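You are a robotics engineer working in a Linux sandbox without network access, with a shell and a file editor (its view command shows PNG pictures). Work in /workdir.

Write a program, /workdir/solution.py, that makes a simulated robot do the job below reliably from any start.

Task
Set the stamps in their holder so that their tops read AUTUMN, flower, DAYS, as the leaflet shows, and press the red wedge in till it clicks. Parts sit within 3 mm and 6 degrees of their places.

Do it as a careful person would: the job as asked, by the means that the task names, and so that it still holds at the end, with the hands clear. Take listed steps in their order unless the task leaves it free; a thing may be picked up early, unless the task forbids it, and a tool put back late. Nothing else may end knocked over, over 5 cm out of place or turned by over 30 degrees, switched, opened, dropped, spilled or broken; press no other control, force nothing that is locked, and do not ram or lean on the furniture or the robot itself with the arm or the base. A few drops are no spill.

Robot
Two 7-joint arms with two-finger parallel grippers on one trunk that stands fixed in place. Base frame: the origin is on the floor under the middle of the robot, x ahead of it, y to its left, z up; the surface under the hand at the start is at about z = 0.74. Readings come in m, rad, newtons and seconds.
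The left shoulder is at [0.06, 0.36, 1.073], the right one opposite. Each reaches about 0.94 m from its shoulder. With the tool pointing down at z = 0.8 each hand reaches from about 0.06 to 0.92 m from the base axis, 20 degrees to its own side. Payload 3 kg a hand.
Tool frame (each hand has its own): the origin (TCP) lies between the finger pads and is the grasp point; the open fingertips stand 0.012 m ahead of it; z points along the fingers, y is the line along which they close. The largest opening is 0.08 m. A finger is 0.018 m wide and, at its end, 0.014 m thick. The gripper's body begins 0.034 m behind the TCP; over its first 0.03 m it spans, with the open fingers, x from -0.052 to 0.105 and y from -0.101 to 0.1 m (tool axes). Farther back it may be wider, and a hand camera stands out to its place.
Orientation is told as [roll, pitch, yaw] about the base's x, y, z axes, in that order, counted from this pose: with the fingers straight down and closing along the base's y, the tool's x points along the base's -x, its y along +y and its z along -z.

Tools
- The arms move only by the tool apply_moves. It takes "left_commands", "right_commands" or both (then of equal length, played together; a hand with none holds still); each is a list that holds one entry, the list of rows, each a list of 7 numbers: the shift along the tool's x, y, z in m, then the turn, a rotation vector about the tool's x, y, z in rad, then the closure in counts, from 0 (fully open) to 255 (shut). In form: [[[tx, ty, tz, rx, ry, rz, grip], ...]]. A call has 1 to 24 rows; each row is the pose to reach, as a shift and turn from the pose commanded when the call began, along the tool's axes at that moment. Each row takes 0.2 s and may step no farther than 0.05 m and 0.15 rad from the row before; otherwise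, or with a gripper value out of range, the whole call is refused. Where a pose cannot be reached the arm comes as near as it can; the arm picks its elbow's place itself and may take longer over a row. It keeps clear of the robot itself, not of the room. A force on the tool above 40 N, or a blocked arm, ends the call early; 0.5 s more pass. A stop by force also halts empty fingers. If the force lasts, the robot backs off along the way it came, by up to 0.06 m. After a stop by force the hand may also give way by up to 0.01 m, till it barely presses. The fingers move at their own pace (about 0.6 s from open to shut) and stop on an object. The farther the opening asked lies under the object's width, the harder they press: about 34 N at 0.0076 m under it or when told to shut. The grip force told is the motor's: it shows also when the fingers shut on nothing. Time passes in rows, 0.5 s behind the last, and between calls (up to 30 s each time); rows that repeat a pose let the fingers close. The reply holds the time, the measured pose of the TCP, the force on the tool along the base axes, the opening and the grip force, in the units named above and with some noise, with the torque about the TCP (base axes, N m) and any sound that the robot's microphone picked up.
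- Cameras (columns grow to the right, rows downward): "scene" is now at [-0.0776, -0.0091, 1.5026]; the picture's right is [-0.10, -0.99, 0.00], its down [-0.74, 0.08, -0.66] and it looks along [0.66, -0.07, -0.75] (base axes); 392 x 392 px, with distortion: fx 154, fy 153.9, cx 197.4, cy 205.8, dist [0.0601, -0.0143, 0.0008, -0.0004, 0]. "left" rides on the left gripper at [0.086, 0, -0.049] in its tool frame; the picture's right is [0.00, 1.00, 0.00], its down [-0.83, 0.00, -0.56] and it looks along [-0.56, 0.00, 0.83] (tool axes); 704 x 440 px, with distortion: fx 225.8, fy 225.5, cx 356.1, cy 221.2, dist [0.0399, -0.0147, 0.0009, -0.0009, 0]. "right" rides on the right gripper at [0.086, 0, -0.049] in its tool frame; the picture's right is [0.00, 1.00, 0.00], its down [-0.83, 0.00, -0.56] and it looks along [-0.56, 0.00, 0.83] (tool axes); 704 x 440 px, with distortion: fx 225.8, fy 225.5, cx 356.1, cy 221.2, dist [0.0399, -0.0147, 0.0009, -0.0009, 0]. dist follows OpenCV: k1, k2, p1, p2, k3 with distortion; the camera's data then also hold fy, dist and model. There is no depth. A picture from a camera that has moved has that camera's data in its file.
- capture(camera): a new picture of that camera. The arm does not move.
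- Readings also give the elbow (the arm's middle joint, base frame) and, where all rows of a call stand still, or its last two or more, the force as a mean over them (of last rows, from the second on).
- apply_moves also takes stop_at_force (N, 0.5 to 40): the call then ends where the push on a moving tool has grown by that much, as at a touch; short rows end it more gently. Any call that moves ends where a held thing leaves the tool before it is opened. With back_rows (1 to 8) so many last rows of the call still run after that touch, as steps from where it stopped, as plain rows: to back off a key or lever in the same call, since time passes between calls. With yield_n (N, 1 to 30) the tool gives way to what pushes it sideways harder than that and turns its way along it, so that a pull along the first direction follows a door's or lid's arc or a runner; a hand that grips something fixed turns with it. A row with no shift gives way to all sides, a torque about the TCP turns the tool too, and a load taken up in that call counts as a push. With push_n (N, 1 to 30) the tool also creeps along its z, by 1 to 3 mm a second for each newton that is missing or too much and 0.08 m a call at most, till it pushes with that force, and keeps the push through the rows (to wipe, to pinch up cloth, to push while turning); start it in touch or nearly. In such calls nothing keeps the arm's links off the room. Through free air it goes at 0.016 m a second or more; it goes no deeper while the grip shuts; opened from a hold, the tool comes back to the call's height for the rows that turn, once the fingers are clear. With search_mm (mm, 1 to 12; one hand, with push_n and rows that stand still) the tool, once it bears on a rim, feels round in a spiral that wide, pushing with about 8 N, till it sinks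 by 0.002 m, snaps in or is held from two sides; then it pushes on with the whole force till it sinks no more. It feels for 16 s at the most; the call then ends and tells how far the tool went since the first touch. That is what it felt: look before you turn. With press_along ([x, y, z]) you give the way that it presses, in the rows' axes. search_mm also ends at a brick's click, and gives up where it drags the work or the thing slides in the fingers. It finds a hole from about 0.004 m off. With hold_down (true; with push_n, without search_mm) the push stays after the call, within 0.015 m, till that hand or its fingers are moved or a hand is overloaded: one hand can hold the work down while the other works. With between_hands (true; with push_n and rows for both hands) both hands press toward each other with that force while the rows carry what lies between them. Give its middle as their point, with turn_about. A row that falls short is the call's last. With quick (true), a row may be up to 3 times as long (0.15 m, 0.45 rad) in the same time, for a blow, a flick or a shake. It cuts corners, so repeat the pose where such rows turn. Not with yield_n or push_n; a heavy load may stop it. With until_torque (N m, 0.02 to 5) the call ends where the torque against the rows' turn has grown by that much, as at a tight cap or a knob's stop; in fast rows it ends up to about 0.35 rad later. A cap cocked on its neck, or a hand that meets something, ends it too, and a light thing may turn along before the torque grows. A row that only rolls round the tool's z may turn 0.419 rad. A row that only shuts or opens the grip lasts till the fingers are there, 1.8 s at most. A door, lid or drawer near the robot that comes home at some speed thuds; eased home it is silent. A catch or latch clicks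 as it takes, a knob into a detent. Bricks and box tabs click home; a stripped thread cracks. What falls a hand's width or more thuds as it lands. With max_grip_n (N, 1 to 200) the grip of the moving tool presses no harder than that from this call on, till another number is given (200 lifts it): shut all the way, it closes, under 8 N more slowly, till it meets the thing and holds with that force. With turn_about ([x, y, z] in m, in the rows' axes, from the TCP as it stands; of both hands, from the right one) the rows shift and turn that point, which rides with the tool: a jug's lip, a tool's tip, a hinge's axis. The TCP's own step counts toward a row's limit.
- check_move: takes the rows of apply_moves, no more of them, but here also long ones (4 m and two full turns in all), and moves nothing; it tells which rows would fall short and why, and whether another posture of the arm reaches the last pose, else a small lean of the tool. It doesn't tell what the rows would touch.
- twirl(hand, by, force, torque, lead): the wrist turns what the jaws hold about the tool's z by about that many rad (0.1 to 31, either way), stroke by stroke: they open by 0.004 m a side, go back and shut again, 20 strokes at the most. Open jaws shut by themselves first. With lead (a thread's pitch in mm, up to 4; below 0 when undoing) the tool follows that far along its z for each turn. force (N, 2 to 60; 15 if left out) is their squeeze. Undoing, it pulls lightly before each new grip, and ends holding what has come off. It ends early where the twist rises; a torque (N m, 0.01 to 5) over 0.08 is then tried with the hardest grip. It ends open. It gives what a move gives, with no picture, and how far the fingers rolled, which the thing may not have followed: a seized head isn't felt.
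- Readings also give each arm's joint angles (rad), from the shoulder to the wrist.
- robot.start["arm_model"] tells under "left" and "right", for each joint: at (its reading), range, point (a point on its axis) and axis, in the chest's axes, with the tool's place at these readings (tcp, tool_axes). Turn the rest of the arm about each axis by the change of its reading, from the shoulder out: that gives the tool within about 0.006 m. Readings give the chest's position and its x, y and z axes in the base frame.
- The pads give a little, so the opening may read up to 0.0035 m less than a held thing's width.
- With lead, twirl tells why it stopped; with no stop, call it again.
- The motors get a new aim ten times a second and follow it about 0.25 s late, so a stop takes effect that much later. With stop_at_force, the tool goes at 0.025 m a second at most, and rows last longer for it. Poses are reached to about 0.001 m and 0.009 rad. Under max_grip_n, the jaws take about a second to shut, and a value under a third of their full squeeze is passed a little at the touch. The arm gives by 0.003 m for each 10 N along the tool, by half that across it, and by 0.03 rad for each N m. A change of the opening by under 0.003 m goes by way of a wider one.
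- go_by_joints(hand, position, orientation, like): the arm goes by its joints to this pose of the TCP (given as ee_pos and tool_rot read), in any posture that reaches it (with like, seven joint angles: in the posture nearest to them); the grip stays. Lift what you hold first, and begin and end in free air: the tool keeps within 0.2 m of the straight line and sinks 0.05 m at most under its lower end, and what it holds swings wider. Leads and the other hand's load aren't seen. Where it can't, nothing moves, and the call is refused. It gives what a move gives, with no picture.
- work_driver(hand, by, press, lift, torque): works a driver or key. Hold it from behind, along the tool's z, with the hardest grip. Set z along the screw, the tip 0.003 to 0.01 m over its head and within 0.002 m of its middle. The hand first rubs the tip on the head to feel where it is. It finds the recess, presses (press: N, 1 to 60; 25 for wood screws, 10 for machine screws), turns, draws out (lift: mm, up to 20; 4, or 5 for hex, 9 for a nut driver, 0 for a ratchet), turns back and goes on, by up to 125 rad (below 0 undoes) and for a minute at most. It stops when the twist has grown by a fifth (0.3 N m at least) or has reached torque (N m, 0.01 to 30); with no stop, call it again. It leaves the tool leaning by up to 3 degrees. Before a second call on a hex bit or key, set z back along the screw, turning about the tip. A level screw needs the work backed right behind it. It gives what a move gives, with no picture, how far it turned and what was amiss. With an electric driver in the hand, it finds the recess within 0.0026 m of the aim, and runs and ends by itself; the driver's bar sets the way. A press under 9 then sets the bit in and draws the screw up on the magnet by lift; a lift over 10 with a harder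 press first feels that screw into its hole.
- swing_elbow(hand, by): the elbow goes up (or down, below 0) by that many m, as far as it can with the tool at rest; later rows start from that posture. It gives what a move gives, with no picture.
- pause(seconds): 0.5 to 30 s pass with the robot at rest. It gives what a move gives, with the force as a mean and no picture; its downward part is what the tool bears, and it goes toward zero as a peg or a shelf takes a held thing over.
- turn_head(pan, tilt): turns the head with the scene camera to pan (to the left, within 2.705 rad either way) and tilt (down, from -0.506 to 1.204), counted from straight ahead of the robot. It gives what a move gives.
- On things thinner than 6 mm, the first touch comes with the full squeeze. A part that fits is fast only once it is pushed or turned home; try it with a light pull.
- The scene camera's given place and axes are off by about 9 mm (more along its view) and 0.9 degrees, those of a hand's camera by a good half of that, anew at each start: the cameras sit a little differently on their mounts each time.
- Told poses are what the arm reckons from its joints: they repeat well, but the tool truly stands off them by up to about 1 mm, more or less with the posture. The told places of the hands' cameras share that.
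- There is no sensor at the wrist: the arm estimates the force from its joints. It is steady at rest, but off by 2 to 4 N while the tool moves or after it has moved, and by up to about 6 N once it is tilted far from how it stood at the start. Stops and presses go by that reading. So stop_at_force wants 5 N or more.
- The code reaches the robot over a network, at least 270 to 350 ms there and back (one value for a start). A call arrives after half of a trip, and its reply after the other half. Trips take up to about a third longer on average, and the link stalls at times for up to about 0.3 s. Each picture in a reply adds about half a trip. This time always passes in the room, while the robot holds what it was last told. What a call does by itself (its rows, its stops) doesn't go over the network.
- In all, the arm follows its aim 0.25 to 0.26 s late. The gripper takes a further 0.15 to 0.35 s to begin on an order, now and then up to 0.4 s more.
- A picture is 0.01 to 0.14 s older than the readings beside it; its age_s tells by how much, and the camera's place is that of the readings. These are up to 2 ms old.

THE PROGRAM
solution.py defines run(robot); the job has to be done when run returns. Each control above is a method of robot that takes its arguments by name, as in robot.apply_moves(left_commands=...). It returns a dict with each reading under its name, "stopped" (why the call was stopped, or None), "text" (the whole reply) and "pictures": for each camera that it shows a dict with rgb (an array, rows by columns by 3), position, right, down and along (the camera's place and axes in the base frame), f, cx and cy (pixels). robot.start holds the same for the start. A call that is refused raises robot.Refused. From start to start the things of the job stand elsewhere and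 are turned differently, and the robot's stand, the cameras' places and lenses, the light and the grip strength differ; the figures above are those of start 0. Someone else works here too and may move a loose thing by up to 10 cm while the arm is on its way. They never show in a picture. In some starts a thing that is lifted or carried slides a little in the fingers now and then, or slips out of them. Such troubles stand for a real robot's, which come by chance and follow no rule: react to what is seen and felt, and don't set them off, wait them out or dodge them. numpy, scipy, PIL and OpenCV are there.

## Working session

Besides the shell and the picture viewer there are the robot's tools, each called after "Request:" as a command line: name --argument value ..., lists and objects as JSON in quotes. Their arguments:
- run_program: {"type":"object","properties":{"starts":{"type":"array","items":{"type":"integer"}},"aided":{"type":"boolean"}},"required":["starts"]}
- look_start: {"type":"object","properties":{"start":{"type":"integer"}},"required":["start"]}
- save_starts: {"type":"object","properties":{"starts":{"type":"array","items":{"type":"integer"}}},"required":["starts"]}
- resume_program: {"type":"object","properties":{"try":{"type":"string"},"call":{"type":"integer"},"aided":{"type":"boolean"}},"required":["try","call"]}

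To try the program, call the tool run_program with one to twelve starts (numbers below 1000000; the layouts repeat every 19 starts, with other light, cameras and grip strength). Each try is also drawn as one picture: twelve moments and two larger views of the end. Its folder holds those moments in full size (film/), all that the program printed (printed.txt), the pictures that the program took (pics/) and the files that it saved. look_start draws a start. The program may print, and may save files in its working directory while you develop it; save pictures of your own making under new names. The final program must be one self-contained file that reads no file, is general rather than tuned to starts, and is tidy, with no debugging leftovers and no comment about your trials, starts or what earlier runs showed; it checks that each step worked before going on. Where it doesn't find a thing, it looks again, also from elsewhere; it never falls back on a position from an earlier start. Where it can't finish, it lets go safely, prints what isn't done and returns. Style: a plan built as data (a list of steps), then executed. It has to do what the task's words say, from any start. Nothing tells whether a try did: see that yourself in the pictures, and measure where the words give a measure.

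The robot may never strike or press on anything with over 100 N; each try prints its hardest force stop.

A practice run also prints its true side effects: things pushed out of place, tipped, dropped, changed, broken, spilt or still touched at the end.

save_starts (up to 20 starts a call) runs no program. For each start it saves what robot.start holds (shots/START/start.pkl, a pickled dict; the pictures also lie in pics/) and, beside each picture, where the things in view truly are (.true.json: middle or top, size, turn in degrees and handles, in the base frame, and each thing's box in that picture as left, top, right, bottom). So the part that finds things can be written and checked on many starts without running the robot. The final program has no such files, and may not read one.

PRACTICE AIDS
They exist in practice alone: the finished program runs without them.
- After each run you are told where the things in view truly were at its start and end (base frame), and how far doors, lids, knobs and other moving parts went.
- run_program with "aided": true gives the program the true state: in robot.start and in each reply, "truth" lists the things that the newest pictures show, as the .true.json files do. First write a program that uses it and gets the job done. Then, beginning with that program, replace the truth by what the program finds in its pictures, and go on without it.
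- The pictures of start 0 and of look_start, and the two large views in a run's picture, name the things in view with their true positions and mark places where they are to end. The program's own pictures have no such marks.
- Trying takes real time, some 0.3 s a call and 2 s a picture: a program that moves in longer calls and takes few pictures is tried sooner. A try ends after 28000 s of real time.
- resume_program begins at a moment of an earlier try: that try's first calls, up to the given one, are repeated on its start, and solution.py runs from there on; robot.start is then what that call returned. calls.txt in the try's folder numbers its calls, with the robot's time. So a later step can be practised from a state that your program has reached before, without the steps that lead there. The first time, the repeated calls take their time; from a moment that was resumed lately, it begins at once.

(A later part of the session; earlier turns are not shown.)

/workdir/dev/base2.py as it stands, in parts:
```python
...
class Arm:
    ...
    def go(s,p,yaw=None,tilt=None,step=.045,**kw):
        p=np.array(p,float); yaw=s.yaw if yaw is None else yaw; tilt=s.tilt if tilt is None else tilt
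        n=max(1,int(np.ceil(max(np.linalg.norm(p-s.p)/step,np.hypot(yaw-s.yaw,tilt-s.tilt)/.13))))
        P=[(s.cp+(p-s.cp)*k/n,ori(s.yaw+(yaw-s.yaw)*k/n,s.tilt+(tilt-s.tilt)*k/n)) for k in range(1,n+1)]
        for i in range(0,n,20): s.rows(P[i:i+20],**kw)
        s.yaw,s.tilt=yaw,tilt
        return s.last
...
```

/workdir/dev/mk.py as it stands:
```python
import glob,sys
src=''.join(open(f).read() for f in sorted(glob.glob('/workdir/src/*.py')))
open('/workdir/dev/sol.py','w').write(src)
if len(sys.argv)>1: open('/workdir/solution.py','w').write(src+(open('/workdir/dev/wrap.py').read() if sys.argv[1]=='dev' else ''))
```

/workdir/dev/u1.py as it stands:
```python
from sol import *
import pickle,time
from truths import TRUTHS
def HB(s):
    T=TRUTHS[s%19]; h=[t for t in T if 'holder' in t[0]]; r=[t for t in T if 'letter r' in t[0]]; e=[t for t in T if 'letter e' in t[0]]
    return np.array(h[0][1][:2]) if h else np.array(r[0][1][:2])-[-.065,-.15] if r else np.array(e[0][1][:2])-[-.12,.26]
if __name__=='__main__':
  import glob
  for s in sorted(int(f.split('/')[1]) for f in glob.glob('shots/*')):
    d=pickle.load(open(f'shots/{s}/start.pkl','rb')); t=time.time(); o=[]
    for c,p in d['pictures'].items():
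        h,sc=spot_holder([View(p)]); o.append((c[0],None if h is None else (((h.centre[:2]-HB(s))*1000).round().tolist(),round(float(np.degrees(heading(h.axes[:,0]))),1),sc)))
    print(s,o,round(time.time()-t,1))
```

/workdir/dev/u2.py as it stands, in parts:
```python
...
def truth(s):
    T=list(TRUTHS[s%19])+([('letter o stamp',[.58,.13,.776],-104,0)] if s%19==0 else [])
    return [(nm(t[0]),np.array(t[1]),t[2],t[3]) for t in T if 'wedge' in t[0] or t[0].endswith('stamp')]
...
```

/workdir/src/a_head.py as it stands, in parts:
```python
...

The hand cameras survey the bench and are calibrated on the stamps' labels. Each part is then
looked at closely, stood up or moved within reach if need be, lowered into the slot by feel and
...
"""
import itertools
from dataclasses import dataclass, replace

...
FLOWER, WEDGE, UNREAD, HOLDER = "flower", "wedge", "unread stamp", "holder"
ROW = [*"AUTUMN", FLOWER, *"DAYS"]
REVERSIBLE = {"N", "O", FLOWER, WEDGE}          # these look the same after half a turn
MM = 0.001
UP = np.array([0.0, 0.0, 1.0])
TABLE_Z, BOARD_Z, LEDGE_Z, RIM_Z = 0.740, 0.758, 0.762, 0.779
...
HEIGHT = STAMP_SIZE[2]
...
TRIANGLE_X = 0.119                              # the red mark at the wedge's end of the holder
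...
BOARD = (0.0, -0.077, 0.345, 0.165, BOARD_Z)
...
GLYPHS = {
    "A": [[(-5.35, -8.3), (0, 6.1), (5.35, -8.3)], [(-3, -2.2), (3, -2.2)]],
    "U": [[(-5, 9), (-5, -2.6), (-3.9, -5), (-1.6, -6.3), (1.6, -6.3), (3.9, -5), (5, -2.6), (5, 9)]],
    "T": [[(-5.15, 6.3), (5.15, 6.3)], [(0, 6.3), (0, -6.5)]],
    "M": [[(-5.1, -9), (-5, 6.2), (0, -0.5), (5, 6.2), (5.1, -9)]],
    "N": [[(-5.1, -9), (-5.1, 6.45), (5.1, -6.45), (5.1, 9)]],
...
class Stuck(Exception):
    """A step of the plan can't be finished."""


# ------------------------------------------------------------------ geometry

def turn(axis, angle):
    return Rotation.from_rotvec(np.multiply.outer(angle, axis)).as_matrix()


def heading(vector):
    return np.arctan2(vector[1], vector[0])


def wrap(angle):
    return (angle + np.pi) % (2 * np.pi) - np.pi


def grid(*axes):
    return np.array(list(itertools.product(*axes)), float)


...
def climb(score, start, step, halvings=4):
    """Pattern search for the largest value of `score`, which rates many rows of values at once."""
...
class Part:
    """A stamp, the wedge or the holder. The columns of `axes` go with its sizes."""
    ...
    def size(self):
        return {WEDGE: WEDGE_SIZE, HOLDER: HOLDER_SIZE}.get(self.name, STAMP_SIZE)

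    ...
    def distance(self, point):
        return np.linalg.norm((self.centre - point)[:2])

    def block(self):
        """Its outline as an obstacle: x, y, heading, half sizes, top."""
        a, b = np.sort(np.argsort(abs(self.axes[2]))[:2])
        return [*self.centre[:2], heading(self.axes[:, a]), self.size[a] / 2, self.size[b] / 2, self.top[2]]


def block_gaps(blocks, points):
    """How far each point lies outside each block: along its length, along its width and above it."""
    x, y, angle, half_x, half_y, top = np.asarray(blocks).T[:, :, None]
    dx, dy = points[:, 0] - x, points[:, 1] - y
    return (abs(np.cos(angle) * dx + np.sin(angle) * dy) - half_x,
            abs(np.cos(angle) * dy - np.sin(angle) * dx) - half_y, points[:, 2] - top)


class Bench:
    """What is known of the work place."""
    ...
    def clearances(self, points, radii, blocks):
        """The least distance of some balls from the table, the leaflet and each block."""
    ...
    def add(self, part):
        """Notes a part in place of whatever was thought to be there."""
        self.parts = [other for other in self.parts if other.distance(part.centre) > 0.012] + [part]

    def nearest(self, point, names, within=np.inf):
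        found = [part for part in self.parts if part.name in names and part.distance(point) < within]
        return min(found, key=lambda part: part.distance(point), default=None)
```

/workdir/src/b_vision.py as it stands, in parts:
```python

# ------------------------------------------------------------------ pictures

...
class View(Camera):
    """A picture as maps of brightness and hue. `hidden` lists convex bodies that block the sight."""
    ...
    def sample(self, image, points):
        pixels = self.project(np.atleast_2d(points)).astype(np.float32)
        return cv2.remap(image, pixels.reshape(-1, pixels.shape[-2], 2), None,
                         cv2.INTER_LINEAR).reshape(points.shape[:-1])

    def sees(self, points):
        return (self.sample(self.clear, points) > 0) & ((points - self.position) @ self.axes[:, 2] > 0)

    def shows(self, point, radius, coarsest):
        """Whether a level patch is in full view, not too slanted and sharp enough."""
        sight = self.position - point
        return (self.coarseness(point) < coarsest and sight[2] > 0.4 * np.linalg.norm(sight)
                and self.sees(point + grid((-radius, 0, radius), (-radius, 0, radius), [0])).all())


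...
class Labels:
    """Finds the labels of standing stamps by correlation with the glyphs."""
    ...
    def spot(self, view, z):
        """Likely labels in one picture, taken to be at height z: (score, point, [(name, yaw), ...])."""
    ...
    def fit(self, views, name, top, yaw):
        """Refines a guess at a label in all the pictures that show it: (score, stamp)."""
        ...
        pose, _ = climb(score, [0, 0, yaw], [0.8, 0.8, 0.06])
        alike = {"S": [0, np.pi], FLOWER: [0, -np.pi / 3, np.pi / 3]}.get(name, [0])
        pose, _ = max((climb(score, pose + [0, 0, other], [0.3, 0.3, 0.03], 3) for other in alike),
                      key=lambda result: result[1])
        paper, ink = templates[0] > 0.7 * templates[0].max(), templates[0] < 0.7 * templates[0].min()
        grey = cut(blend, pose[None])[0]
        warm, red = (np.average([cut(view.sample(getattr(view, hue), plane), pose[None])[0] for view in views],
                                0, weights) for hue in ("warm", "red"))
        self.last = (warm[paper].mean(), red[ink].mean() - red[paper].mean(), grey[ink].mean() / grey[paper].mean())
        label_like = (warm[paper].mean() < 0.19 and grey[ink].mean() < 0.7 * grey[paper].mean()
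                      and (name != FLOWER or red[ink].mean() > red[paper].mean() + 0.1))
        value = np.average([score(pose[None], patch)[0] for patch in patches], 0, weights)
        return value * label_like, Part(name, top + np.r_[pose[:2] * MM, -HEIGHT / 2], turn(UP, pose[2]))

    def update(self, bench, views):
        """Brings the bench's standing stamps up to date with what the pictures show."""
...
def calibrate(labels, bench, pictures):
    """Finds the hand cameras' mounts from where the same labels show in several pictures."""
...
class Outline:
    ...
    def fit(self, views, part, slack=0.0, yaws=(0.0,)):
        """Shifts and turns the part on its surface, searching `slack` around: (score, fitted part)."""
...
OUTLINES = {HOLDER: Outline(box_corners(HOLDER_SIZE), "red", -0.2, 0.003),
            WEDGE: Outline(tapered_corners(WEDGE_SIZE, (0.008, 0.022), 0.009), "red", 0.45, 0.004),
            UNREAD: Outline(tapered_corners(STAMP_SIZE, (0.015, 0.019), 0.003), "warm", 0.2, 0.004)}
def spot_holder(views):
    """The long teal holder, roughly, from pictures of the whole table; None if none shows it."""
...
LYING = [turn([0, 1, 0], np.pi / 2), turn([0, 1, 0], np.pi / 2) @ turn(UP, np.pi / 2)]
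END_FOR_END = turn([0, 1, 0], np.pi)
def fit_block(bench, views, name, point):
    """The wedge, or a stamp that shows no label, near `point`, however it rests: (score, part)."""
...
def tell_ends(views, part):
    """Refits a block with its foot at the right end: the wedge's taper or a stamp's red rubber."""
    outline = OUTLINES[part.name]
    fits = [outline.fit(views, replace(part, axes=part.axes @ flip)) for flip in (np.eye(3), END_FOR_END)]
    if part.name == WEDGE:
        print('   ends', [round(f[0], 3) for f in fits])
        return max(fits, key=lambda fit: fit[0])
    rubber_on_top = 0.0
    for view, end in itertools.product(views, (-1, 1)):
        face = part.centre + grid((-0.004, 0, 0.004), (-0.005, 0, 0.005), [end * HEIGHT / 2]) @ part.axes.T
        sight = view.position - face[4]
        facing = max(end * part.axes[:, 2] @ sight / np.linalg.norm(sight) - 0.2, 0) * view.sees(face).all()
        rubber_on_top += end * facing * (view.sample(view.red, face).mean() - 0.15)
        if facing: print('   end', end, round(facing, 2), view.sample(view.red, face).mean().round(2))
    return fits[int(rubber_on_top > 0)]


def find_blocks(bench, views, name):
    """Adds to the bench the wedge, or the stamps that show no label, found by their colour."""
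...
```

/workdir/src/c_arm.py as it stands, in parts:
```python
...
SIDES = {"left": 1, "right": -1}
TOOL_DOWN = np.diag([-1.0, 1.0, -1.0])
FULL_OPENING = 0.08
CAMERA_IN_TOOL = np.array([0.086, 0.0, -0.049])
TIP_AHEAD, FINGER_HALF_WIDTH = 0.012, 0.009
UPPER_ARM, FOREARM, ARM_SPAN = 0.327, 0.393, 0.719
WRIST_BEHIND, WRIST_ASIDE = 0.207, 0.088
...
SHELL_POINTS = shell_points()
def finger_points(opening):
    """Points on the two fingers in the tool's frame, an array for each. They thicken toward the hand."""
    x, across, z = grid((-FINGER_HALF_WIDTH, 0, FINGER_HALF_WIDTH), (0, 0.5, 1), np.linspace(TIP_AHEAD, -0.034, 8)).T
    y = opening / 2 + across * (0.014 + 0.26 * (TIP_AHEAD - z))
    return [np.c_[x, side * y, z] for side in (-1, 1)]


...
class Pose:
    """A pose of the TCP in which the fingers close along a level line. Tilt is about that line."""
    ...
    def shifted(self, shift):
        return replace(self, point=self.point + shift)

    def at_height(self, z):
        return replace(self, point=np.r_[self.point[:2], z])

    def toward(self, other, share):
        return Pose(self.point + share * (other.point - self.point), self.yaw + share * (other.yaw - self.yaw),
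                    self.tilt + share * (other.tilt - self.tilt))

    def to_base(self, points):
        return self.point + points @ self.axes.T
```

```bash
cd /workdir && python3 - <<'E'
s=open('src/b_vision.py').read()
s=s.replace("        print('   ends', [round(f[0], 3) for f in fits])\n","").replace("        if facing: print('   end', end, round(facing, 2), view.sample(view.red, face).mean().round(2))\n","")
s=s.replace("        self.last = (warm[paper].mean(), red[ink].mean() - red[paper].mean(), grey[ink].mean() / grey[paper].mean())\n","")
open('src/b_vision.py','w').write(s)
s=open('src/a_head.py').read()
s=s.replace('''    """A step of the plan can't be finished."""
''','''    """A step of the plan can't be finished."""


class Mishap(Exception):
    """Something didn't go as expected; the step looks again and has another try."""
''').replace("import itertools\n","import heapq\nimport itertools\n")
open('src/a_head.py','w').write(s)
E
cat >> src/c_arm.py <<'E'

class Arm:
    """Moves one arm through poses given in the base frame."""

    def __init__(self, robot, name):
        self.robot, self.name, self.side = robot, name, SIDES[name]
        self.shoulder = np.array(robot.start["chest position"]) + [0.06, 0.36 * self.side, 0.0]
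        self.rest = Pose(np.array([0.35, 0.5 * self.side, 1.0]), 0.0, 0.0)
        self.load = np.zeros((0, 3))        # the corners of what it carries, in the tool's frame
        self.sounds = []
        self.read(robot.start)
        self.grip = round(255 * max(1 - self.width / FULL_OPENING, 0))
        self.aim_point, self.aim_axes, self.yaw = self.point, self.axes, 0.0
        self.yaw = self.pose.yaw

    def read(self, reply):
        self.point = np.array(reply[f"{self.name}_ee_pos"])
        self.axes = Rotation.from_euler("xyz", reply[f"{self.name}_tool_rot"]).as_matrix() @ TOOL_DOWN
        self.width = reply[f"{self.name}_width"]
        self.sounds += [reply["heard"]] if reply.get("heard") else []

    @property
    def pose(self):
        """The pose last commanded, its yaw counted on from the one before."""
        yaw = self.yaw + wrap(heading(self.aim_axes[:, 1]) - np.pi / 2 - self.yaw)
        return Pose(self.aim_point, yaw, np.arctan2(self.aim_axes[2, 0], -self.aim_axes[2, 2]))

    # Where the arm gets to, and what room it takes.

    def easiest_yaw(self, point):
        return heading(point - self.shoulder) - self.side * np.pi / 4

    def pose_for(self, point, yaw, tilt):
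        """That pose with its yaw counted so that it lies within the last joint's range."""
        return Pose(point, self.easiest_yaw(point) + wrap(yaw - self.easiest_yaw(point)), tilt)

    def wrist(self, pose):
        """The middle of the wrist and the elbow, with the elbow up."""
        along = pose.axes[:, 2]
        wrist = behind = pose.point - WRIST_BEHIND * along
        for _ in range(2):
            span = np.linalg.norm(wrist - self.shoulder)
            out = (wrist - self.shoulder) / span
            ahead = min((span ** 2 + UPPER_ARM ** 2 - FOREARM ** 2) / (2 * span), UPPER_ARM)
            elbow = self.shoulder + ahead * out + np.sqrt(UPPER_ARM ** 2 - ahead ** 2) * (UP - out[2] * out)
            aside = behind - elbow - (behind - elbow) @ along * along
            wrist = behind - WRIST_ASIDE * aside / np.linalg.norm(aside)
        return wrist, elbow

    def span(self, pose):
        return np.linalg.norm(self.wrist(pose)[0] - self.shoulder)

    def strain(self, pose):
        """A cost that grows toward the arm's limits and is infinite past them."""
        span, twist = self.span(pose), abs(pose.yaw - self.easiest_yaw(pose.point))
        if span > ARM_SPAN - 0.006 or twist > 2.6:
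            return np.inf
        return (max(span - 0.66, 0) / 0.04) ** 2 + (max(twist - 1.8, 0) / 0.6) ** 2

    def body(self, pose):
        """The hand and the wrist as balls: their middles and radii."""
        wrist, elbow = self.wrist(pose)
        links = np.vstack([pose.to_base(np.outer([-0.12, -0.17, -0.22, -0.26], UP)),
                           np.linspace(wrist, elbow, 6)[:3]])
        return (np.vstack([pose.to_base(SHELL_POINTS), links]),
                np.r_[np.full(len(SHELL_POINTS), 0.002), np.full(4, 0.055), np.full(3, 0.075)])

    # Moving.

    def rows(self, poses):
        return [[*map(float, self.aim_axes.T @ (pose.point - self.aim_point)),
                 *map(float, Rotation.from_matrix(self.aim_axes.T @ pose.axes).as_rotvec()), self.grip]
                for pose in poses]

    def follow(self, poses, step=0.044, **options):
        """Goes through the poses in short rows. Returns why it was stopped, or None."""
        path = []
        for a, b in zip([self.pose, *poses], poses):
            count = max(np.linalg.norm(b.point - a.point) / step, np.hypot(b.yaw - a.yaw, b.tilt - a.tilt) / 0.135, 1)
            path += [a.toward(b, share) for share in np.linspace(0, 1, int(np.ceil(count)) + 1)[1:]]
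        for first in range(0, len(path), 20):
            rows = path[first:first + 20]
            reply = self.robot.apply_moves(**{f"{self.name}_commands": [self.rows(rows)]}, **options)
            self.read(reply)
            goal = rows[-1]
            trust = 1.0 if reply["stopped"] or np.linalg.norm(goal.point - self.point) > 0.004 else 0.3
            self.aim_point = goal.point + trust * (self.point - goal.point)
            self.aim_axes = goal.axes @ Rotation.from_rotvec(
                trust * Rotation.from_matrix(goal.axes.T @ self.axes).as_rotvec()).as_matrix()
            self.yaw = goal.yaw
            self.yaw = self.pose.yaw
            if reply["stopped"]:
                return reply["stopped"]
        return None

    def move(self, *poses):
        """A move through free air, which has to arrive."""
        stopped = self.follow(poses)
        if stopped or np.linalg.norm(self.point - poses[-1].point) > 0.005:
            raise Mishap(stopped or f"the {self.name} arm fell short")

    def feel(self, pose, force):
        """A slow move that ends at a touch. Returns whether it ended early."""
        return self.follow([pose], step=0.005, stop_at_force=force) is not None

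    def set_opening(self, width):
        grip = round(255 * (1 - width / FULL_OPENING))
        if grip != self.grip:
            self.grip = grip
            self.follow([self.pose])

    def can_follow(self, poses):
        """Asks the robot whether the arm gets through these poses from where it is."""
        path = [a.toward(b, share) for a, b in zip([self.pose, *poses], poses)
                for share in np.linspace(0, 1, int(abs(b.yaw - a.yaw) / 1.2) + 2)[1:]]
        reply = self.robot.check_move(**{f"{self.name}_commands": [self.rows(path)]})
        return not any("would fall short" in key and value for key, value in reply.items())

    def picture(self):
        """A picture from the hand, with the bodies that block its sight."""
        hidden = [self.point + body @ self.axes.T for body in (*finger_points(self.width), self.load) if len(body)]
        return self.name, self.robot.capture(camera=self.name)["pictures"][self.name], hidden

E
cat > src/d_plan.py <<'E'

# ------------------------------------------------------------------ choosing grips and ways

SKYLINE = [[0.0, 0.0, 0.0, 9.0, 9.0, 0.80]]     # a block over everything that stands on the bench
INSERT_GAP = 0.006                              # a stamp is lowered this far from its neighbour


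@dataclass
class Transfer:
    """One pick and one put: `part` is gripped at `pick`, let go at `put` and then rests as `result`."""
    arm: Arm
    part: Part
    pick: Pose
    width: float
    opening: float
    cost: float
    put: Pose = None
    result: Part = None

    @property
    def load(self):
        return (self.part.corners - self.pick.point) @ self.pick.axes

    def ending_at(self, result):
        """The same grip with the part taken to the upright place `result`."""
        motion = result.axes @ self.part.axes.T
        point = result.centre + motion @ (self.pick.point - self.part.centre)
        put = self.arm.pose_for(point, self.pick.yaw + heading(motion[:, 0]), self.pick.tilt)
        return replace(self, put=put, result=result)


def cheapest_first(options):
    """Yields transfers by their cost. Options are (least cost, function that works out the transfer)."""
    queue = [(bound, number, finish) for number, (bound, finish) in enumerate(options)]
    heapq.heapify(queue)
    while queue and np.isfinite(queue[0][0]):
        _, number, item = heapq.heappop(queue)
        if isinstance(item, Transfer):
            yield item
        else:
            transfer = item()
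            heapq.heappush(queue, (transfer.cost, number, transfer))


def finger_depth(tilt):
    """How far the fingers' lowest corner is under the TCP."""
    return TIP_AHEAD * np.cos(tilt) + FINGER_HALF_WIDTH * abs(np.sin(tilt))


class Planner:
    """Finds grips, resting places and ways that are within reach and clear of everything."""

    def __init__(self, bench, arms):
        self.bench, self.arms = bench, arms
        self.failed = []        # poses at which a try went wrong

    def risk(self, arm, pose, opening, blocks):
        """The cost of having the hand at that pose; infinite if it can't be there."""
        strain = arm.strain(pose)
        if np.isinf(strain):
            return strain
        fingers = self.bench.clearances(pose.to_base(np.vstack(finger_points(opening))), 0, blocks)
        gaps = np.r_[fingers, self.bench.clearances(*arm.body(pose), blocks) * 0.7]
        if gaps.min() < 0.0018:
            return np.inf
        repeats = sum(np.linalg.norm(other.point - pose.point) < 0.015 and abs(wrap(other.yaw - pose.yaw)) < 0.3
                      and abs(other.tilt - pose.tilt) < 0.15 for other in self.failed)
        return strain + (np.maximum(1 - gaps / 0.009, 0) ** 2).sum() * 4 + 2 * repeats

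    @staticmethod
    def effort(arm, pose):
        return 0.1 * abs(pose.yaw - arm.pose.yaw) + np.linalg.norm(pose.point - arm.pose.point)

    def grips(self, part, axes, tilts, blocks, turning=False):
        """The ways to take a part with the fingers closing along one of these of its axes."""
        found = []
        for arm, axis, sign, tilt in itertools.product(self.arms, axes, (1, -1), np.radians(tilts)):
            if abs(part.axes[2, axis]) > 0.5:
                continue
            pose = arm.pose_for(part.top - 0.002 * UP, heading(sign * part.axes[:, axis]) - np.pi / 2, tilt)
            if part.uprightness == 1 and axis == 1:
                # The fingers keep off the side that comes to stand against the last stamp.
                lean = pose.axes[:, 2] @ part.axes[:, 0]
                reach = max(FINGER_HALF_WIDTH * np.cos(tilt) - TIP_AHEAD * lean,
                            (FINGER_HALF_WIDTH + 0.002 * lean) / np.cos(tilt))
                pose = pose.shifted(part.axes[:, 0] * (reach - part.size[0] / 2 + 0.001))
            elif part.uprightness == 0:
                floor = part.centre[2] - part.half_height
                point = part.centre + turning * (HEIGHT / 2 - 0.005) * part.axes[:, 2]
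                pose = replace(pose, point=point).at_height(floor + finger_depth(tilt) + 0.003)
            width = part.size[axis]
            cost, opening = min((self.risk(arm, pose, width + room, blocks) + extra, width + room)
                                for room, extra in ((0.014, 0.0), (0.007, 0.7)))
            if np.isfinite(cost):
                cost += self.effort(arm, pose) + (0 if turning else (tilt / 0.45) ** 2)
                found.append(Transfer(arm, part, pose, width, opening, cost))
        return sorted(found, key=lambda transfer: transfer.cost)

    def with_put_cost(self, transfer, blocks):
        """Adds the cost of letting go. Where that is a stretch, the part may be let go a little apart."""
        turning = 0.1 * abs(transfer.put.yaw - transfer.pick.yaw)
        risk = self.risk(transfer.arm, transfer.put, transfer.width + 0.009, blocks)
        return replace(transfer, cost=transfer.cost + turning + risk)

    def to_holder(self, part, place, blocks):
        """The transfers that take a standing part straight to its place."""
        flips = (0, np.pi) if part.name in REVERSIBLE else (0,)
        grips = [grip for flip in flips if part.uprightness == 1 and part.name == place.name
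                 for grip in self.grips(replace(part, axes=part.axes @ turn(UP, flip)), [1], range(-30, 41, 5), blocks)]
        return cheapest_first([(grip.cost, lambda grip=grip: self.with_put_cost(grip.ending_at(place), blocks))
                               for grip in grips])

    def free_spots(self, blocks):
        """Empty places on the board or the table before it, with a cost: best where both arms reach."""
        spots = []
        for x, y in grid(np.arange(-0.3, 0.301, 0.03), np.arange(-0.26, 0.021, 0.02)):
            point = self.bench.spot(x, y, 0)
            levels = self.bench.levels(point)
            point[2] = levels[-1]
            room = np.maximum(*block_gaps(blocks[blocks[:, 5] > point[2] + 0.001], point[None])[:2]).min()
            inset = min(BOARD[2] - abs(x), BOARD[3] - abs(y))
            if levels in ([TABLE_Z], [BOARD_Z]) and room > 0.033 and abs(inset) > 0.02:
                far = max(np.linalg.norm((point - arm.shoulder)[:2]) for arm in self.arms)
                spots.append((8 * max(far - 0.70, 0) + 30 * max(0.06 - room, 0) + 0.5 * (inset < 0), point))
        return sorted(spots, key=lambda spot: spot[0])[:40]

    def to_free_spot(self, grips, blocks, uprightness):
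        """The transfers that leave a part on a free spot, tipped over if need be to rest like that."""
        def finish(grip, point, cost, yaw, tip, lean):
            put = grip.arm.pose_for(point, yaw, grip.pick.tilt + tip - np.sign(tip) * lean)
            corners = grip.load @ put.axes.T
            put = put.shifted(-np.r_[corners.mean(0)[:2], corners[:, 2].min()])
            result = Part(grip.part.name, point, Pose(point, yaw, grip.pick.tilt + tip).axes
                          @ grip.pick.axes.T @ grip.part.axes)
            result.centre = point + UP * result.half_height
            transfer = self.with_put_cost(replace(grip, put=put, result=result, cost=cost), blocks)
            return transfer

        options, spots = [], self.free_spots(blocks)
        for grip in grips[:12]:
            for tip in (0, np.pi / 2, -np.pi / 2):
                axes = replace(grip.pick, tilt=grip.pick.tilt + tip).axes @ grip.pick.axes.T @ grip.part.axes
                if round(axes[2, 2]) != uprightness:
                    continue
                # A stamp that is let go leaning a little rights itself; the narrow wedge doesn't.
                for lean in np.radians([0, 5, 10] if tip and grip.part.name != WEDGE else [0]):
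                    if not -0.8 < grip.pick.tilt + tip - np.sign(tip) * lean < 1.06:
                        continue
                    for (cost, point), yaw in itertools.product(spots, np.radians(range(0, 360, 30))):
                        given = (grip, point, grip.cost + cost + 8 * lean, yaw, tip, lean)
                        options.append((given[2], lambda given=given: finish(*given)))
        return cheapest_first(options)

    def transfers(self, part, place):
        """What may be done next with a part on its way to `place`, the best first."""
        blocks = self.bench.blocks(without=part)
        steep = [-35, -30, 35, 40, 45, 50]

        def leads_on(transfer):
            result = transfer.result
            if result.uprightness == 1:
                return any(onward.cost < 6 for onward in itertools.islice(self.to_holder(result, place, blocks), 1))
            return any(grip.cost < 6 for grip in self.grips(result, [0, 1], steep, blocks, True))

        direct = list(self.to_holder(part, place, blocks))
        yield from (transfer for transfer in direct if transfer.cost < 7)
        if part.uprightness != 1:
            grips = self.grips(part, [0, 1], steep, blocks, True)
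            tipped = list(itertools.islice(self.to_free_spot(grips, blocks, part.uprightness + 1), 8))
            direct += tipped
            yield from (transfer for transfer in tipped if transfer.cost < 14)
        if part.uprightness != -1:
            grips = self.grips(part, [0, 1, 2], range(-30, 41, 10), blocks)
            moves = list(itertools.islice(self.to_free_spot(grips, blocks, part.uprightness), 60))
            yield from itertools.islice(filter(leads_on, moves), 5)
            direct += [transfer for transfer in moves if part.distance(transfer.result.centre) > 0.04][:5]
        yield from direct

    def route(self, arm, goal):
        """Up, across just high enough to clear everything, and down to `goal`."""
        start = arm.pose
        furthest = max(arm.span(start), arm.span(goal), 0.69)
        count = int(max(np.linalg.norm(goal.point - start.point) / 0.036,
                        np.hypot(goal.yaw - start.yaw, goal.tilt - start.tilt) / 0.134)) + 2
        tool = np.vstack([*finger_points(arm.width), arm.load])
        for z in np.arange(0.82, 1.1, 0.008):
            a, b = (pose.at_height(max(z, pose.point[2])) for pose in (start, goal))
            across = [a.toward(b, share) for share in np.linspace(0, 1, count)]
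            inward = [(arm.shoulder - pose.point) * [1, 1, 0] for pose in across]
            across = [pose.shifted(way / np.linalg.norm(way) * max(arm.span(pose) - furthest, 0))
                      for pose, way in zip(across[1:-1], inward[1:-1])]
            if all(min(self.bench.clearances(*arm.body(pose), SKYLINE).min(),
                       self.bench.clearances(pose.to_base(tool), 0, SKYLINE).min()) > 0.01 for pose in [a, *across, b]):
                rise, sink = a.point[2] - start.point[2] > 0.002, b.point[2] - goal.point[2] > 0.002
                return [a, a] * int(rise) + across + [b, b] * int(sink) + [goal]
        raise Stuck("there is no clear way for the hand")

    @staticmethod
    def hover(pose):
        """The pose straight over `pose` from which the camera has a good look at the place."""
        return pose.shifted(UP * max(0.052, 0.105 - (pose.axes @ CAMERA_IN_TOOL)[2]))

    def viewpoints(self, part, bearings):
        """One arm, and for it poses that put its camera on these sides of the part, as far as it can."""
        plans = []
        for arm in self.arms:
            poses, total = [], 0.0
            for bearing in bearings:
                options = []
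                for tilt, back in itertools.product((0.0, -0.3, 0.3), (0.015, -0.025)):
                    point = np.r_[part.centre[:2] + back * np.array([np.cos(bearing), np.sin(bearing)]),
                                  0.83 + 0.1 * max(-tilt, 0)]
                    pose = arm.pose_for(point, bearing + np.pi, tilt)
                    options.append((self.risk(arm, pose, arm.width, SKYLINE) + abs(tilt) + (back < 0), pose))
                cost, pose = min(options, key=lambda option: option[0])
                poses += [pose] if cost < 5 else []
                total += min(cost, 5)
            poses.sort(key=lambda pose: pose.yaw)
            if poses:
                poses = min(poses, poses[::-1], key=lambda order: self.effort(arm, order[0]))
                plans.append((total + self.effort(arm, poses[0]), arm, poses))
        if not plans:
            raise Stuck(f"the {part.name} is out of reach")
        return min(plans, key=lambda plan: plan[0])[1:]

E
cat > src/e_job.py <<'E'

# ------------------------------------------------------------------ the job

# Camera poses for the left hand, mirrored for the right: ahead of and beside the board's middle,
# height, yaw, tilt. The second set looks from elsewhere and takes in the table round the board.
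SURVEYS = [[(-0.18, 0.30, 0.99, 0.0, 0.35), (-0.02, 0.30, 0.98, 0.0, 0.1), (-0.03, 0.07, 0.97, 0.0, 0.0),
            (-0.16, 0.08, 0.98, 0.0, 0.6), (-0.02, 0.22, 0.91, -1.57, 0.0), (0.03, 0.16, 0.92, -2.95, 0.0)],
           [(-0.03, 0.43, 0.97, 0.0, 0.2), (-0.24, 0.40, 0.97, 0.0, 0.5), (-0.28, 0.14, 0.97, 0.0, 0.5),
            (-0.10, 0.17, 0.95, 0.0, 0.3), (-0.07, 0.02, 0.93, 0.0, 0.0), (0.04, 0.30, 0.93, -1.57, 0.0),
            (0.02, 0.10, 0.93, -2.6, 0.0)]]
TOUCH_N = 7


class Job:
    """The steps of the plan and what they have found out so far."""

    def __init__(self, robot):
        self.robot = robot
        self.arms = [Arm(robot, name) for name in SIDES]
        self.labels = Labels()
        self.bench = self.planner = self.mounts = None
        self.done = []          # the stamps that stand in their places, from the first on

    # Looking.

    def travel(self, arm, goal):
        """Takes an arm to a pose, with the other one out of its way."""
        for other in self.arms:
            if other is not arm and np.linalg.norm(other.point - other.rest.point) > 0.02:
                other.move(*self.planner.route(other, other.rest))
        arm.move(*self.planner.route(arm, goal))

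    def view(self, arm):
        hand, picture, hidden = arm.picture()
        return View(picture, self.mounts[hand], hidden)

    def look(self, arm):
        view = self.view(arm)
        self.labels.update(self.bench, [view])
        return view

    def find_holder(self):
        holder = spot_holder([View(picture) for picture in self.robot.start["pictures"].values()])
        for pan, tilt in ((0.0, 0.85), (0.4, 0.8), (-0.4, 0.8)):
            if holder is None:
                for arm in self.arms:
                    arm.move(arm.rest.at_height(1.1))
                self.robot.turn_head(pan=pan, tilt=tilt)
                holder = spot_holder([View(self.robot.capture(camera="scene")["pictures"]["scene"])])
        if holder is None:
            raise Stuck("the holder isn't in sight")
        self.bench = Bench(holder)
        self.planner = Planner(self.bench, self.arms)

    def survey_pictures(self, poses):
        pictures, middle = [], self.bench.spot(0, 0, 0)
        for arm in self.arms:
            arm.set_opening(FULL_OPENING)
            for ahead, beside, z, yaw, tilt in poses:
                pose = Pose(middle + [ahead, arm.side * beside, z], arm.side * yaw, tilt)
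                pose = pose.shifted(-pose.axes @ CAMERA_IN_TOOL)
                if arm.span(pose) < ARM_SPAN - 0.006:
                    self.travel(arm, pose)
                    pictures.append(arm.picture())
        return pictures

    def first_survey(self):
        """Calibrates the hand cameras, measures the holder and finds the parts."""
        bench, pictures = self.bench, []
        for poses in SURVEYS:
            pictures += self.survey_pictures(poses)
            views = [View(picture, hidden=hidden) for _, picture, hidden in pictures]
            bench.board = bench.holder = OUTLINES[HOLDER].fit(views, bench.holder, 0.03, (-0.05, 0, 0.05))[1]
            self.mounts = calibrate(self.labels, bench, pictures)
            if self.mounts:
                break
        else:
            raise Stuck("too few stamps are in sight to calibrate the cameras")
        views = [View(picture, self.mounts[hand], hidden) for hand, picture, hidden in pictures]
        score, holder = OUTLINES[HOLDER].fit(views, bench.holder, 0.006)
        ends = holder.top + np.outer([TRIANGLE_X, -TRIANGLE_X], holder.axes[:, 0])
        redness = [max(view.sample(view.red, end[None])[0] * view.sees(end[None])[0] for view in views) for end in ends]
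        if score < 0.2 or redness[0] < redness[1]:
            raise Stuck("the holder isn't where it was seen, with its mark at the right")
        bench.board = bench.holder = holder
        self.take_stock(views)

    def take_stock(self, views):
        self.bench.parts = list(self.done)
        self.labels.update(self.bench, views)
        find_blocks(self.bench, views, WEDGE)
        find_blocks(self.bench, views, UNREAD)

    def candidate(self, place):
        """The part to work on for that place. A missing stamp may be one whose label doesn't show."""
        for poses in (None, *SURVEYS):
            if poses:
                pictures = self.survey_pictures(poses)
                self.take_stock([View(picture, self.mounts[hand], hidden) for hand, picture, hidden in pictures])
            for name in [place.name] + [UNREAD] * (place.name != WEDGE):
                parts = [part for part in self.bench.parts if part.name == name and part not in self.done]
                if parts:
                    return min(parts, key=lambda part: part.distance(place.centre))
        raise Stuck(f"the {place.name} can't be found")

    def inspect(self, part):
        """Looks at a part without a known label from all sides, to see how it rests and where its foot is."""
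        bearing = part.block()[2]
        arm, poses = self.planner.viewpoints(part, bearing + np.arange(4) * np.pi / 2)
        views = []
        for pose in poses:
            self.travel(arm, pose)
            views.append(self.view(arm))
        self.labels.update(self.bench, views)
        if part not in self.bench.parts:
            return None
        self.bench.parts.remove(part)
        score, part = fit_block(self.bench, views, part.name, part.centre)
        if score < 0.27:
            return None
        part = tell_ends(views, part)[1]
        if part.name == UNREAD and part.uprightness == 1:
            return None
        self.bench.add(part)
        return part

    def refit_holder(self, view):
        """Corrects the holder's place across its slot by a close picture."""
        holder = self.bench.holder

        def score(shifts):
            return OUTLINES[HOLDER].score([view], holder.centre + shifts * holder.axes[:, 1],
                                          np.tile(holder.axes, (len(shifts), 1, 1)))

        shift, value = climb(score, [0.0], [0.7 * MM], 3)
        if value > 0.15 and abs(shift[0]) < 0.003:
            self.bench.holder = replace(holder, centre=holder.centre + shift * holder.axes[:, 1])

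    # Handling.

    def place(self, index):
        """Where the part of that number goes: next to the stamp before it, as that was last seen."""
        place = self.bench.place(index)
        if index:
            along = place.axes[:, 0]
            off = (self.done[index - 1].centre - self.bench.place(index - 1).centre) @ along
            place.centre = place.centre + np.clip(off, -0.002, 0.002) * along
        return place

    def choose(self, part, place):
        """The best transfer that the arm itself confirms it can make."""
        for transfer in itertools.islice(self.planner.transfers(part, place), 20):
            over_pick, over_put = (self.planner.hover(pose) for pose in (transfer.pick, transfer.put))
            if transfer.arm.can_follow([over_pick, transfer.pick, over_pick]) and transfer.arm.can_follow(
                    [over_put, transfer.put]):
                return transfer
            self.planner.failed += [transfer.pick, transfer.put]
        return None

    def approach(self, part, place):
        """Hovers over the part until a fresh picture bears the chosen transfer out. None if it is gone."""
        for _ in range(4):
            transfer = self.choose(part, place) or self.make_room(part, place)
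            arm, hover = transfer.arm, self.planner.hover(transfer.pick)
            if (abs(arm.pose.yaw - hover.yaw) < 0.1 and abs(arm.pose.tilt - hover.tilt) < 0.3
                    and np.linalg.norm((arm.point - hover.point)[:2]) < 0.008 and self.looked_at is part):
                return transfer
            arm.set_opening(transfer.opening)
            self.travel(arm, hover)
            view, self.looked_at = self.look(arm), part
            if part.name not in GLYPHS and view.shows(part.centre, 0.01, 1.2 * MM):
                if OUTLINES[part.name].fit([view], part)[0] < 0.2:
                    self.bench.parts = [other for other in self.bench.parts if other is not part]
            if part not in self.bench.parts:
                return None
        return transfer

    def make_room(self, part, place):
        raise Stuck(f"the {part.name} can't be gripped where it is")

    def pick(self, transfer):
        arm = transfer.arm
        arm.set_opening(transfer.opening)
        arm.move(transfer.pick.at_height(arm.pose.point[2]))
        blocked = arm.feel(transfer.pick, TOUCH_N)
        if not blocked:
            arm.set_opening(0.0)
        if blocked or abs(arm.width - (transfer.width - 0.001)) > 0.002:
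            self.planner.failed.append(transfer.pick)
            raise Mishap(f"no grip on the {transfer.part.name}")
        arm.load = transfer.load

    def check_grip(self, transfer):
        if transfer.arm.width < transfer.width - 0.004:
            raise Mishap(f"the {transfer.part.name} slipped out of the fingers")

    def let_go(self, transfer):
        arm = transfer.arm
        arm.set_opening(transfer.width + 0.009)
        arm.load = np.zeros((0, 3))
        arm.move(self.planner.hover(arm.pose))

    def set_down(self, transfer):
        arm = transfer.arm
        arm.feel(transfer.put.shifted(-0.006 * UP), TOUCH_N)
        self.check_grip(transfer)
        if arm.point[2] > transfer.put.point[2] + 0.012:
            self.planner.failed.append(transfer.put)
            raise Mishap("the spot to set the part down isn't free")
        self.let_go(transfer)
        self.bench.add(transfer.result)

    def insert(self, transfer, index):
        """Lowers the part into the slot. A stamp is then slid up to its neighbour, the wedge pressed home."""
        arm, is_wedge = transfer.arm, transfer.part.name == WEDGE
        self.refit_holder(self.look(arm))
        transfer = transfer.ending_at(self.place(index))
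        along, across = transfer.result.axes.T[:2]
        for aside in (0.0, 0.0015, -0.0015):
            entry = transfer.put.shifted(aside * across + (0 if is_wedge else INSERT_GAP) * along)
            arm.move(entry.at_height(arm.pose.point[2]))
            arm.sounds.clear()
            arm.feel(entry.shifted(-0.007 * UP), 14 if is_wedge else TOUCH_N)
            self.check_grip(transfer)
            if arm.point[2] < entry.point[2] + 0.010:
                break
            arm.move(arm.pose.shifted(0.012 * UP))
        else:
            self.planner.failed.append(transfer.put)
            raise Mishap(f"the {transfer.part.name} doesn't go into the slot")
        if is_wedge:
            self.clicked = bool(arm.sounds)
        else:
            arm.feel(arm.pose.shifted(0.0007 * UP - (INSERT_GAP + 0.006) * along), TOUCH_N)
        self.let_go(transfer)
        self.bench.add(transfer.result)
        self.look(arm)

    def recover(self, transfer):
        """After a mishap: puts back what is still held, and lifts the open hand clear."""
        arm = transfer.arm
        if len(arm.load) and arm.width > transfer.width - 0.004:
            self.travel(arm, self.planner.hover(transfer.pick))
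            arm.feel(transfer.pick.shifted(-0.004 * UP), TOUCH_N)
            self.bench.add(transfer.part)
        self.let_go(transfer)
        self.look(arm)

    def advance(self, index):
        """Takes one part one transfer nearer to the place of that number."""
        place = self.place(index)
        part = self.candidate(place)
        part = part if part.name in GLYPHS else self.inspect(part)
        self.looked_at = None
        transfer = part and self.approach(part, place)
        if not transfer:
            return
        try:
            self.pick(transfer)
            self.bench.parts.remove(part)
            into_slot = transfer.result is place
            self.travel(transfer.arm, self.planner.hover(transfer.put.shifted(
                into_slot * INSERT_GAP * place.axes[:, 0])))
            self.check_grip(transfer)
            if into_slot:
                self.insert(transfer, index)
            else:
                self.set_down(transfer)
                if transfer.result.name == UNREAD and transfer.result.uprightness == 1:
                    self.inspect(transfer.result)
        except Mishap as mishap:
            print(f"Trying again: {mishap}")
            self.recover(transfer)

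    # The steps.

    def seated(self, index):
        """The stamp that was last seen standing properly at that place, if any."""
        place = self.bench.place(index)
        stamp = self.bench.nearest(place.centre, [place.name], 0.004)
        if stamp is None or abs(stamp.centre[2] - place.centre[2]) > 0.002:
            return None
        straight = stamp.axes[:, 0] @ place.axes[:, 0]
        return stamp if (abs(straight) if stamp.name in REVERSIBLE | {"S"} else straight) > 0.995 else None

    def set_stamp(self, index):
        for _ in range(12):
            self.advance(index)
            if self.seated(index):
                self.done.append(self.seated(index))
                return
        raise Stuck(f"the {ROW[index]} won't stay in its place")

    def set_wedge(self):
        self.clicked = False
        for _ in range(12):
            self.advance(len(ROW))
            if self.clicked:
                return
        raise Stuck("the wedge hasn't clicked")

    def clear_hands(self):
        for arm in self.arms:
            self.travel(arm, arm.rest)


@dataclass
class Step:
    title: str
    action: callable
    arguments: tuple = ()


PLAN = [Step("find the holder", Job.find_holder),
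        Step("survey the bench", Job.first_survey),
        *[Step(f"set stamp {index + 1}, {name}", Job.set_stamp, (index,)) for index, name in enumerate(ROW)],
        Step("press the wedge in", Job.set_wedge),
        Step("take the hands clear", Job.clear_hands)]


def run(robot):
    job = Job(robot)
    for number, step in enumerate(PLAN):
        try:
            step.action(job, *step.arguments)
        except (Stuck, Mishap, robot.Refused) as trouble:
            print(f"Stopped: {trouble}. Not done: {'; '.join(left.title for left in PLAN[number:])}.")
            return
    print("The stamps are set and the wedge has clicked.")
E
python3 dev/mk.py; cat > dev/u4.py <<'E'
from u2 import *
class Fake:
    start={'chest position':[0,0,1.073]}
    for n,s in (('left',1),('right',-1)): start.update({n+'_ee_pos':[.35,.5*s,1.],n+'_tool_rot':[0,0,0],n+'_width':.08})
Arm.sounds=[]
def mk(s):
    T=truth(s); b=Bench(Part(HOLDER,np.r_[HB(s),.7685],turn(UP,-np.pi/2)))
    for n,c,yaw,tilt in T:
        ax=turn(UP,np.radians(yaw))
        if tilt:
            h=round((c[2]-.74)*2,3)
            ax=ax@turn([1,0,0],np.pi/2) if h>.021 else turn(UP,np.radians(yaw-90 if n!='wedge' else yaw-40))@LYING[0]
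            if FLIP: ax=ax@END_FOR_END
        b.parts.append(Part(n,c.astype(float),ax))
    return b
FLIP=int(sys.argv[1])
for s in ([int(a) for a in sys.argv[2:]] or range(19)):
    b=mk(s); arms=[Arm(Fake,n) for n in SIDES]; P=Planner(b,arms); done=[]; o=[]; t0=time.time()
    for i in range(12):
        pl=b.place(i); w=''
        for k in range(5):
            part=min([p for p in b.parts if p.name==pl.name and p not in done],key=lambda p:p.distance(pl.centre))
            t=next(P.transfers(part,pl),None)
            if t is None: w+='FAIL'; b.parts.remove(part); b.add(pl); done.append(pl); break
            w+=f"{'' if t.result is pl else '~' if t.result.uprightness==part.uprightness else '^'}{t.arm.name[0]}{np.degrees(t.pick.tilt):.0f}{'' if abs(t.put.tilt-t.pick.tilt)<.01 else '>%.0f'%np.degrees(t.put.tilt)}({t.cost:.0f})"
            b.parts.remove(part); b.add(t.result)
            if t.result is pl: done.append(pl); break
        o.append(pl.name[0]+':'+w)
    print(s,' '.join(o),'%.0fs'%(time.time()-t0))
E
timeout 550 python3 dev/u4.py 0
```

```text
(no output)
```

```bash
cd /workdir && (timeout 100 python3 -u -X faulthandler -c "
import faulthandler; faulthandler.dump_traceback_later(80)
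import sys; sys.argv=['x','0','1','4','0']; sys.path.insert(0,'dev')
exec(open('dev/u4.py').read())" 2>&1 | tail -20)
```

```text
1 A:~r-10(2)~l0(1)l0(4) U:~r0(1)l0(3) T:r-5(6) U:l0(5) M:r0(4) N:r0(4) f:r0(4) D:r0(4) A:r0(3) Y:r0(3) S:~l-20(4)r0(3) w:r0(2) 8s
4 A:l0(3) U:~r-20(2)l0(3) T:~r-10(1)l0(3) U:l-10(6) M:l0(3) N:r-5(5) f:l0(4) D:l0(4) A:l0(5) Y:r0(4) S:~r-20(2)r0(4) w:r0(2) 4s
0 A:~r0(1)l0(4) U:~r30(3)l0(5) T:l0(4) U:r0(5) M:~l0(1)r0(4) N:r-5(6) f:~r0(4)~l0(4)~l0(4)~l0(4)~l0(4) D:~r-10(4)^l35>-45(8)r0(3) A:r0(4) Y:~r-10(1)r0(5) S:r0(3) w:r0(2) 60s
```

```bash
cd /workdir && cat > dev/u5.py <<'E'
import sys; sys.argv=['x','0','1']
src=open('dev/u4.py').read(); exec(src[:src.index('for s in ([int')])
b=mk(0); arms=[Arm(Fake,n) for n in SIDES]; P=Planner(b,arms); part=b.nearest(np.zeros(3),['flower']); pl=b.place(6)
for k in range(2):
    blocks=b.blocks(without=part); t0=time.time()
    g=P.grips(part,[0,1],[-35,-30,35,40,45,50],blocks,True); print(part.centre*1000,part.axes[:,2],[(x.arm.name[0],round(np.degrees(x.pick.tilt)),round(x.cost,1)) for x in g],time.time()-t0)
    T=list(itertools.islice(P.to_free_spot(g,blocks,1),3)); print([(np.degrees(t.pick.tilt),np.degrees(t.put.tilt),t.cost) for t in T],time.time()-t0)
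    t=next(P.transfers(part,pl)); print(time.time()-t0); b.parts.remove(part); b.add(t.result); part=t.result
import cProfile,pstats
cProfile.run('for i in range(1000): P.risk(t.arm,t.put,.03,blocks)','/tmp/p'); pstats.Stats('/tmp/p').sort_stats('cumtime').print_stats(10); print(len(SHELL_POINTS),len(blocks))
E
timeout 300 python3 -u dev/u5.py | cut -c1-250
```

```text
[ 745. -389.  749.] [ 1.  -0.2  0. ] [] 0.01481938362121582
[] 0.0547487735748291
4.558059215545654
[ 538. -140.  767.] [1. 0. 0.] [('r', -30, np.float64(2.3)), ('l', -30, np.float64(2.6)), ('r', 35, np.float64(2.6)), ('r', 40, np.float64(2.6)), ('r', 45, np.float64(2.8)), ('l', 35, np.float64(2.8)), ('l', 40, np.float64(2.8)), ('l', 45, np.float64
[] 0.09139394760131836
9.274727821350098
Wed Dec 23 14:00:01 2026    /tmp/p

         384003 function calls in 2.229 seconds

   Ordered by: cumulative time
   List reduced from 70 to 10 due to restriction <10>

   ncalls  tottime  percall  cumtime  percall filename:lineno(function)
        1    0.000    0.000    2.229    2.229 {built-in method builtins.exec}
        1    0.008    0.008    2.229    2.229 <string>:1(<module>)
     1000    0.067    0.000    2.221    0.002 /workdir/dev/sol.py:798(risk)
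     2000    0.271    0.000    1.044    0.001 /workdir/dev/sol.py:181(clearances)
     1000    0.036    0.000    0.479    0.000 /workdir/dev/sol.py:678(body)
     2000    0.442    0.000    0.477    0.000 /workdir/dev/sol.py:146(block_gaps)
     2000    0.170    0.000    0.305    0.000 /workdir/dev/sol.py:655(wrist)
     1000    0.043    0.000    0.278    0.000 /workdir/dev/sol.py:587(finger_points)


454 24
```

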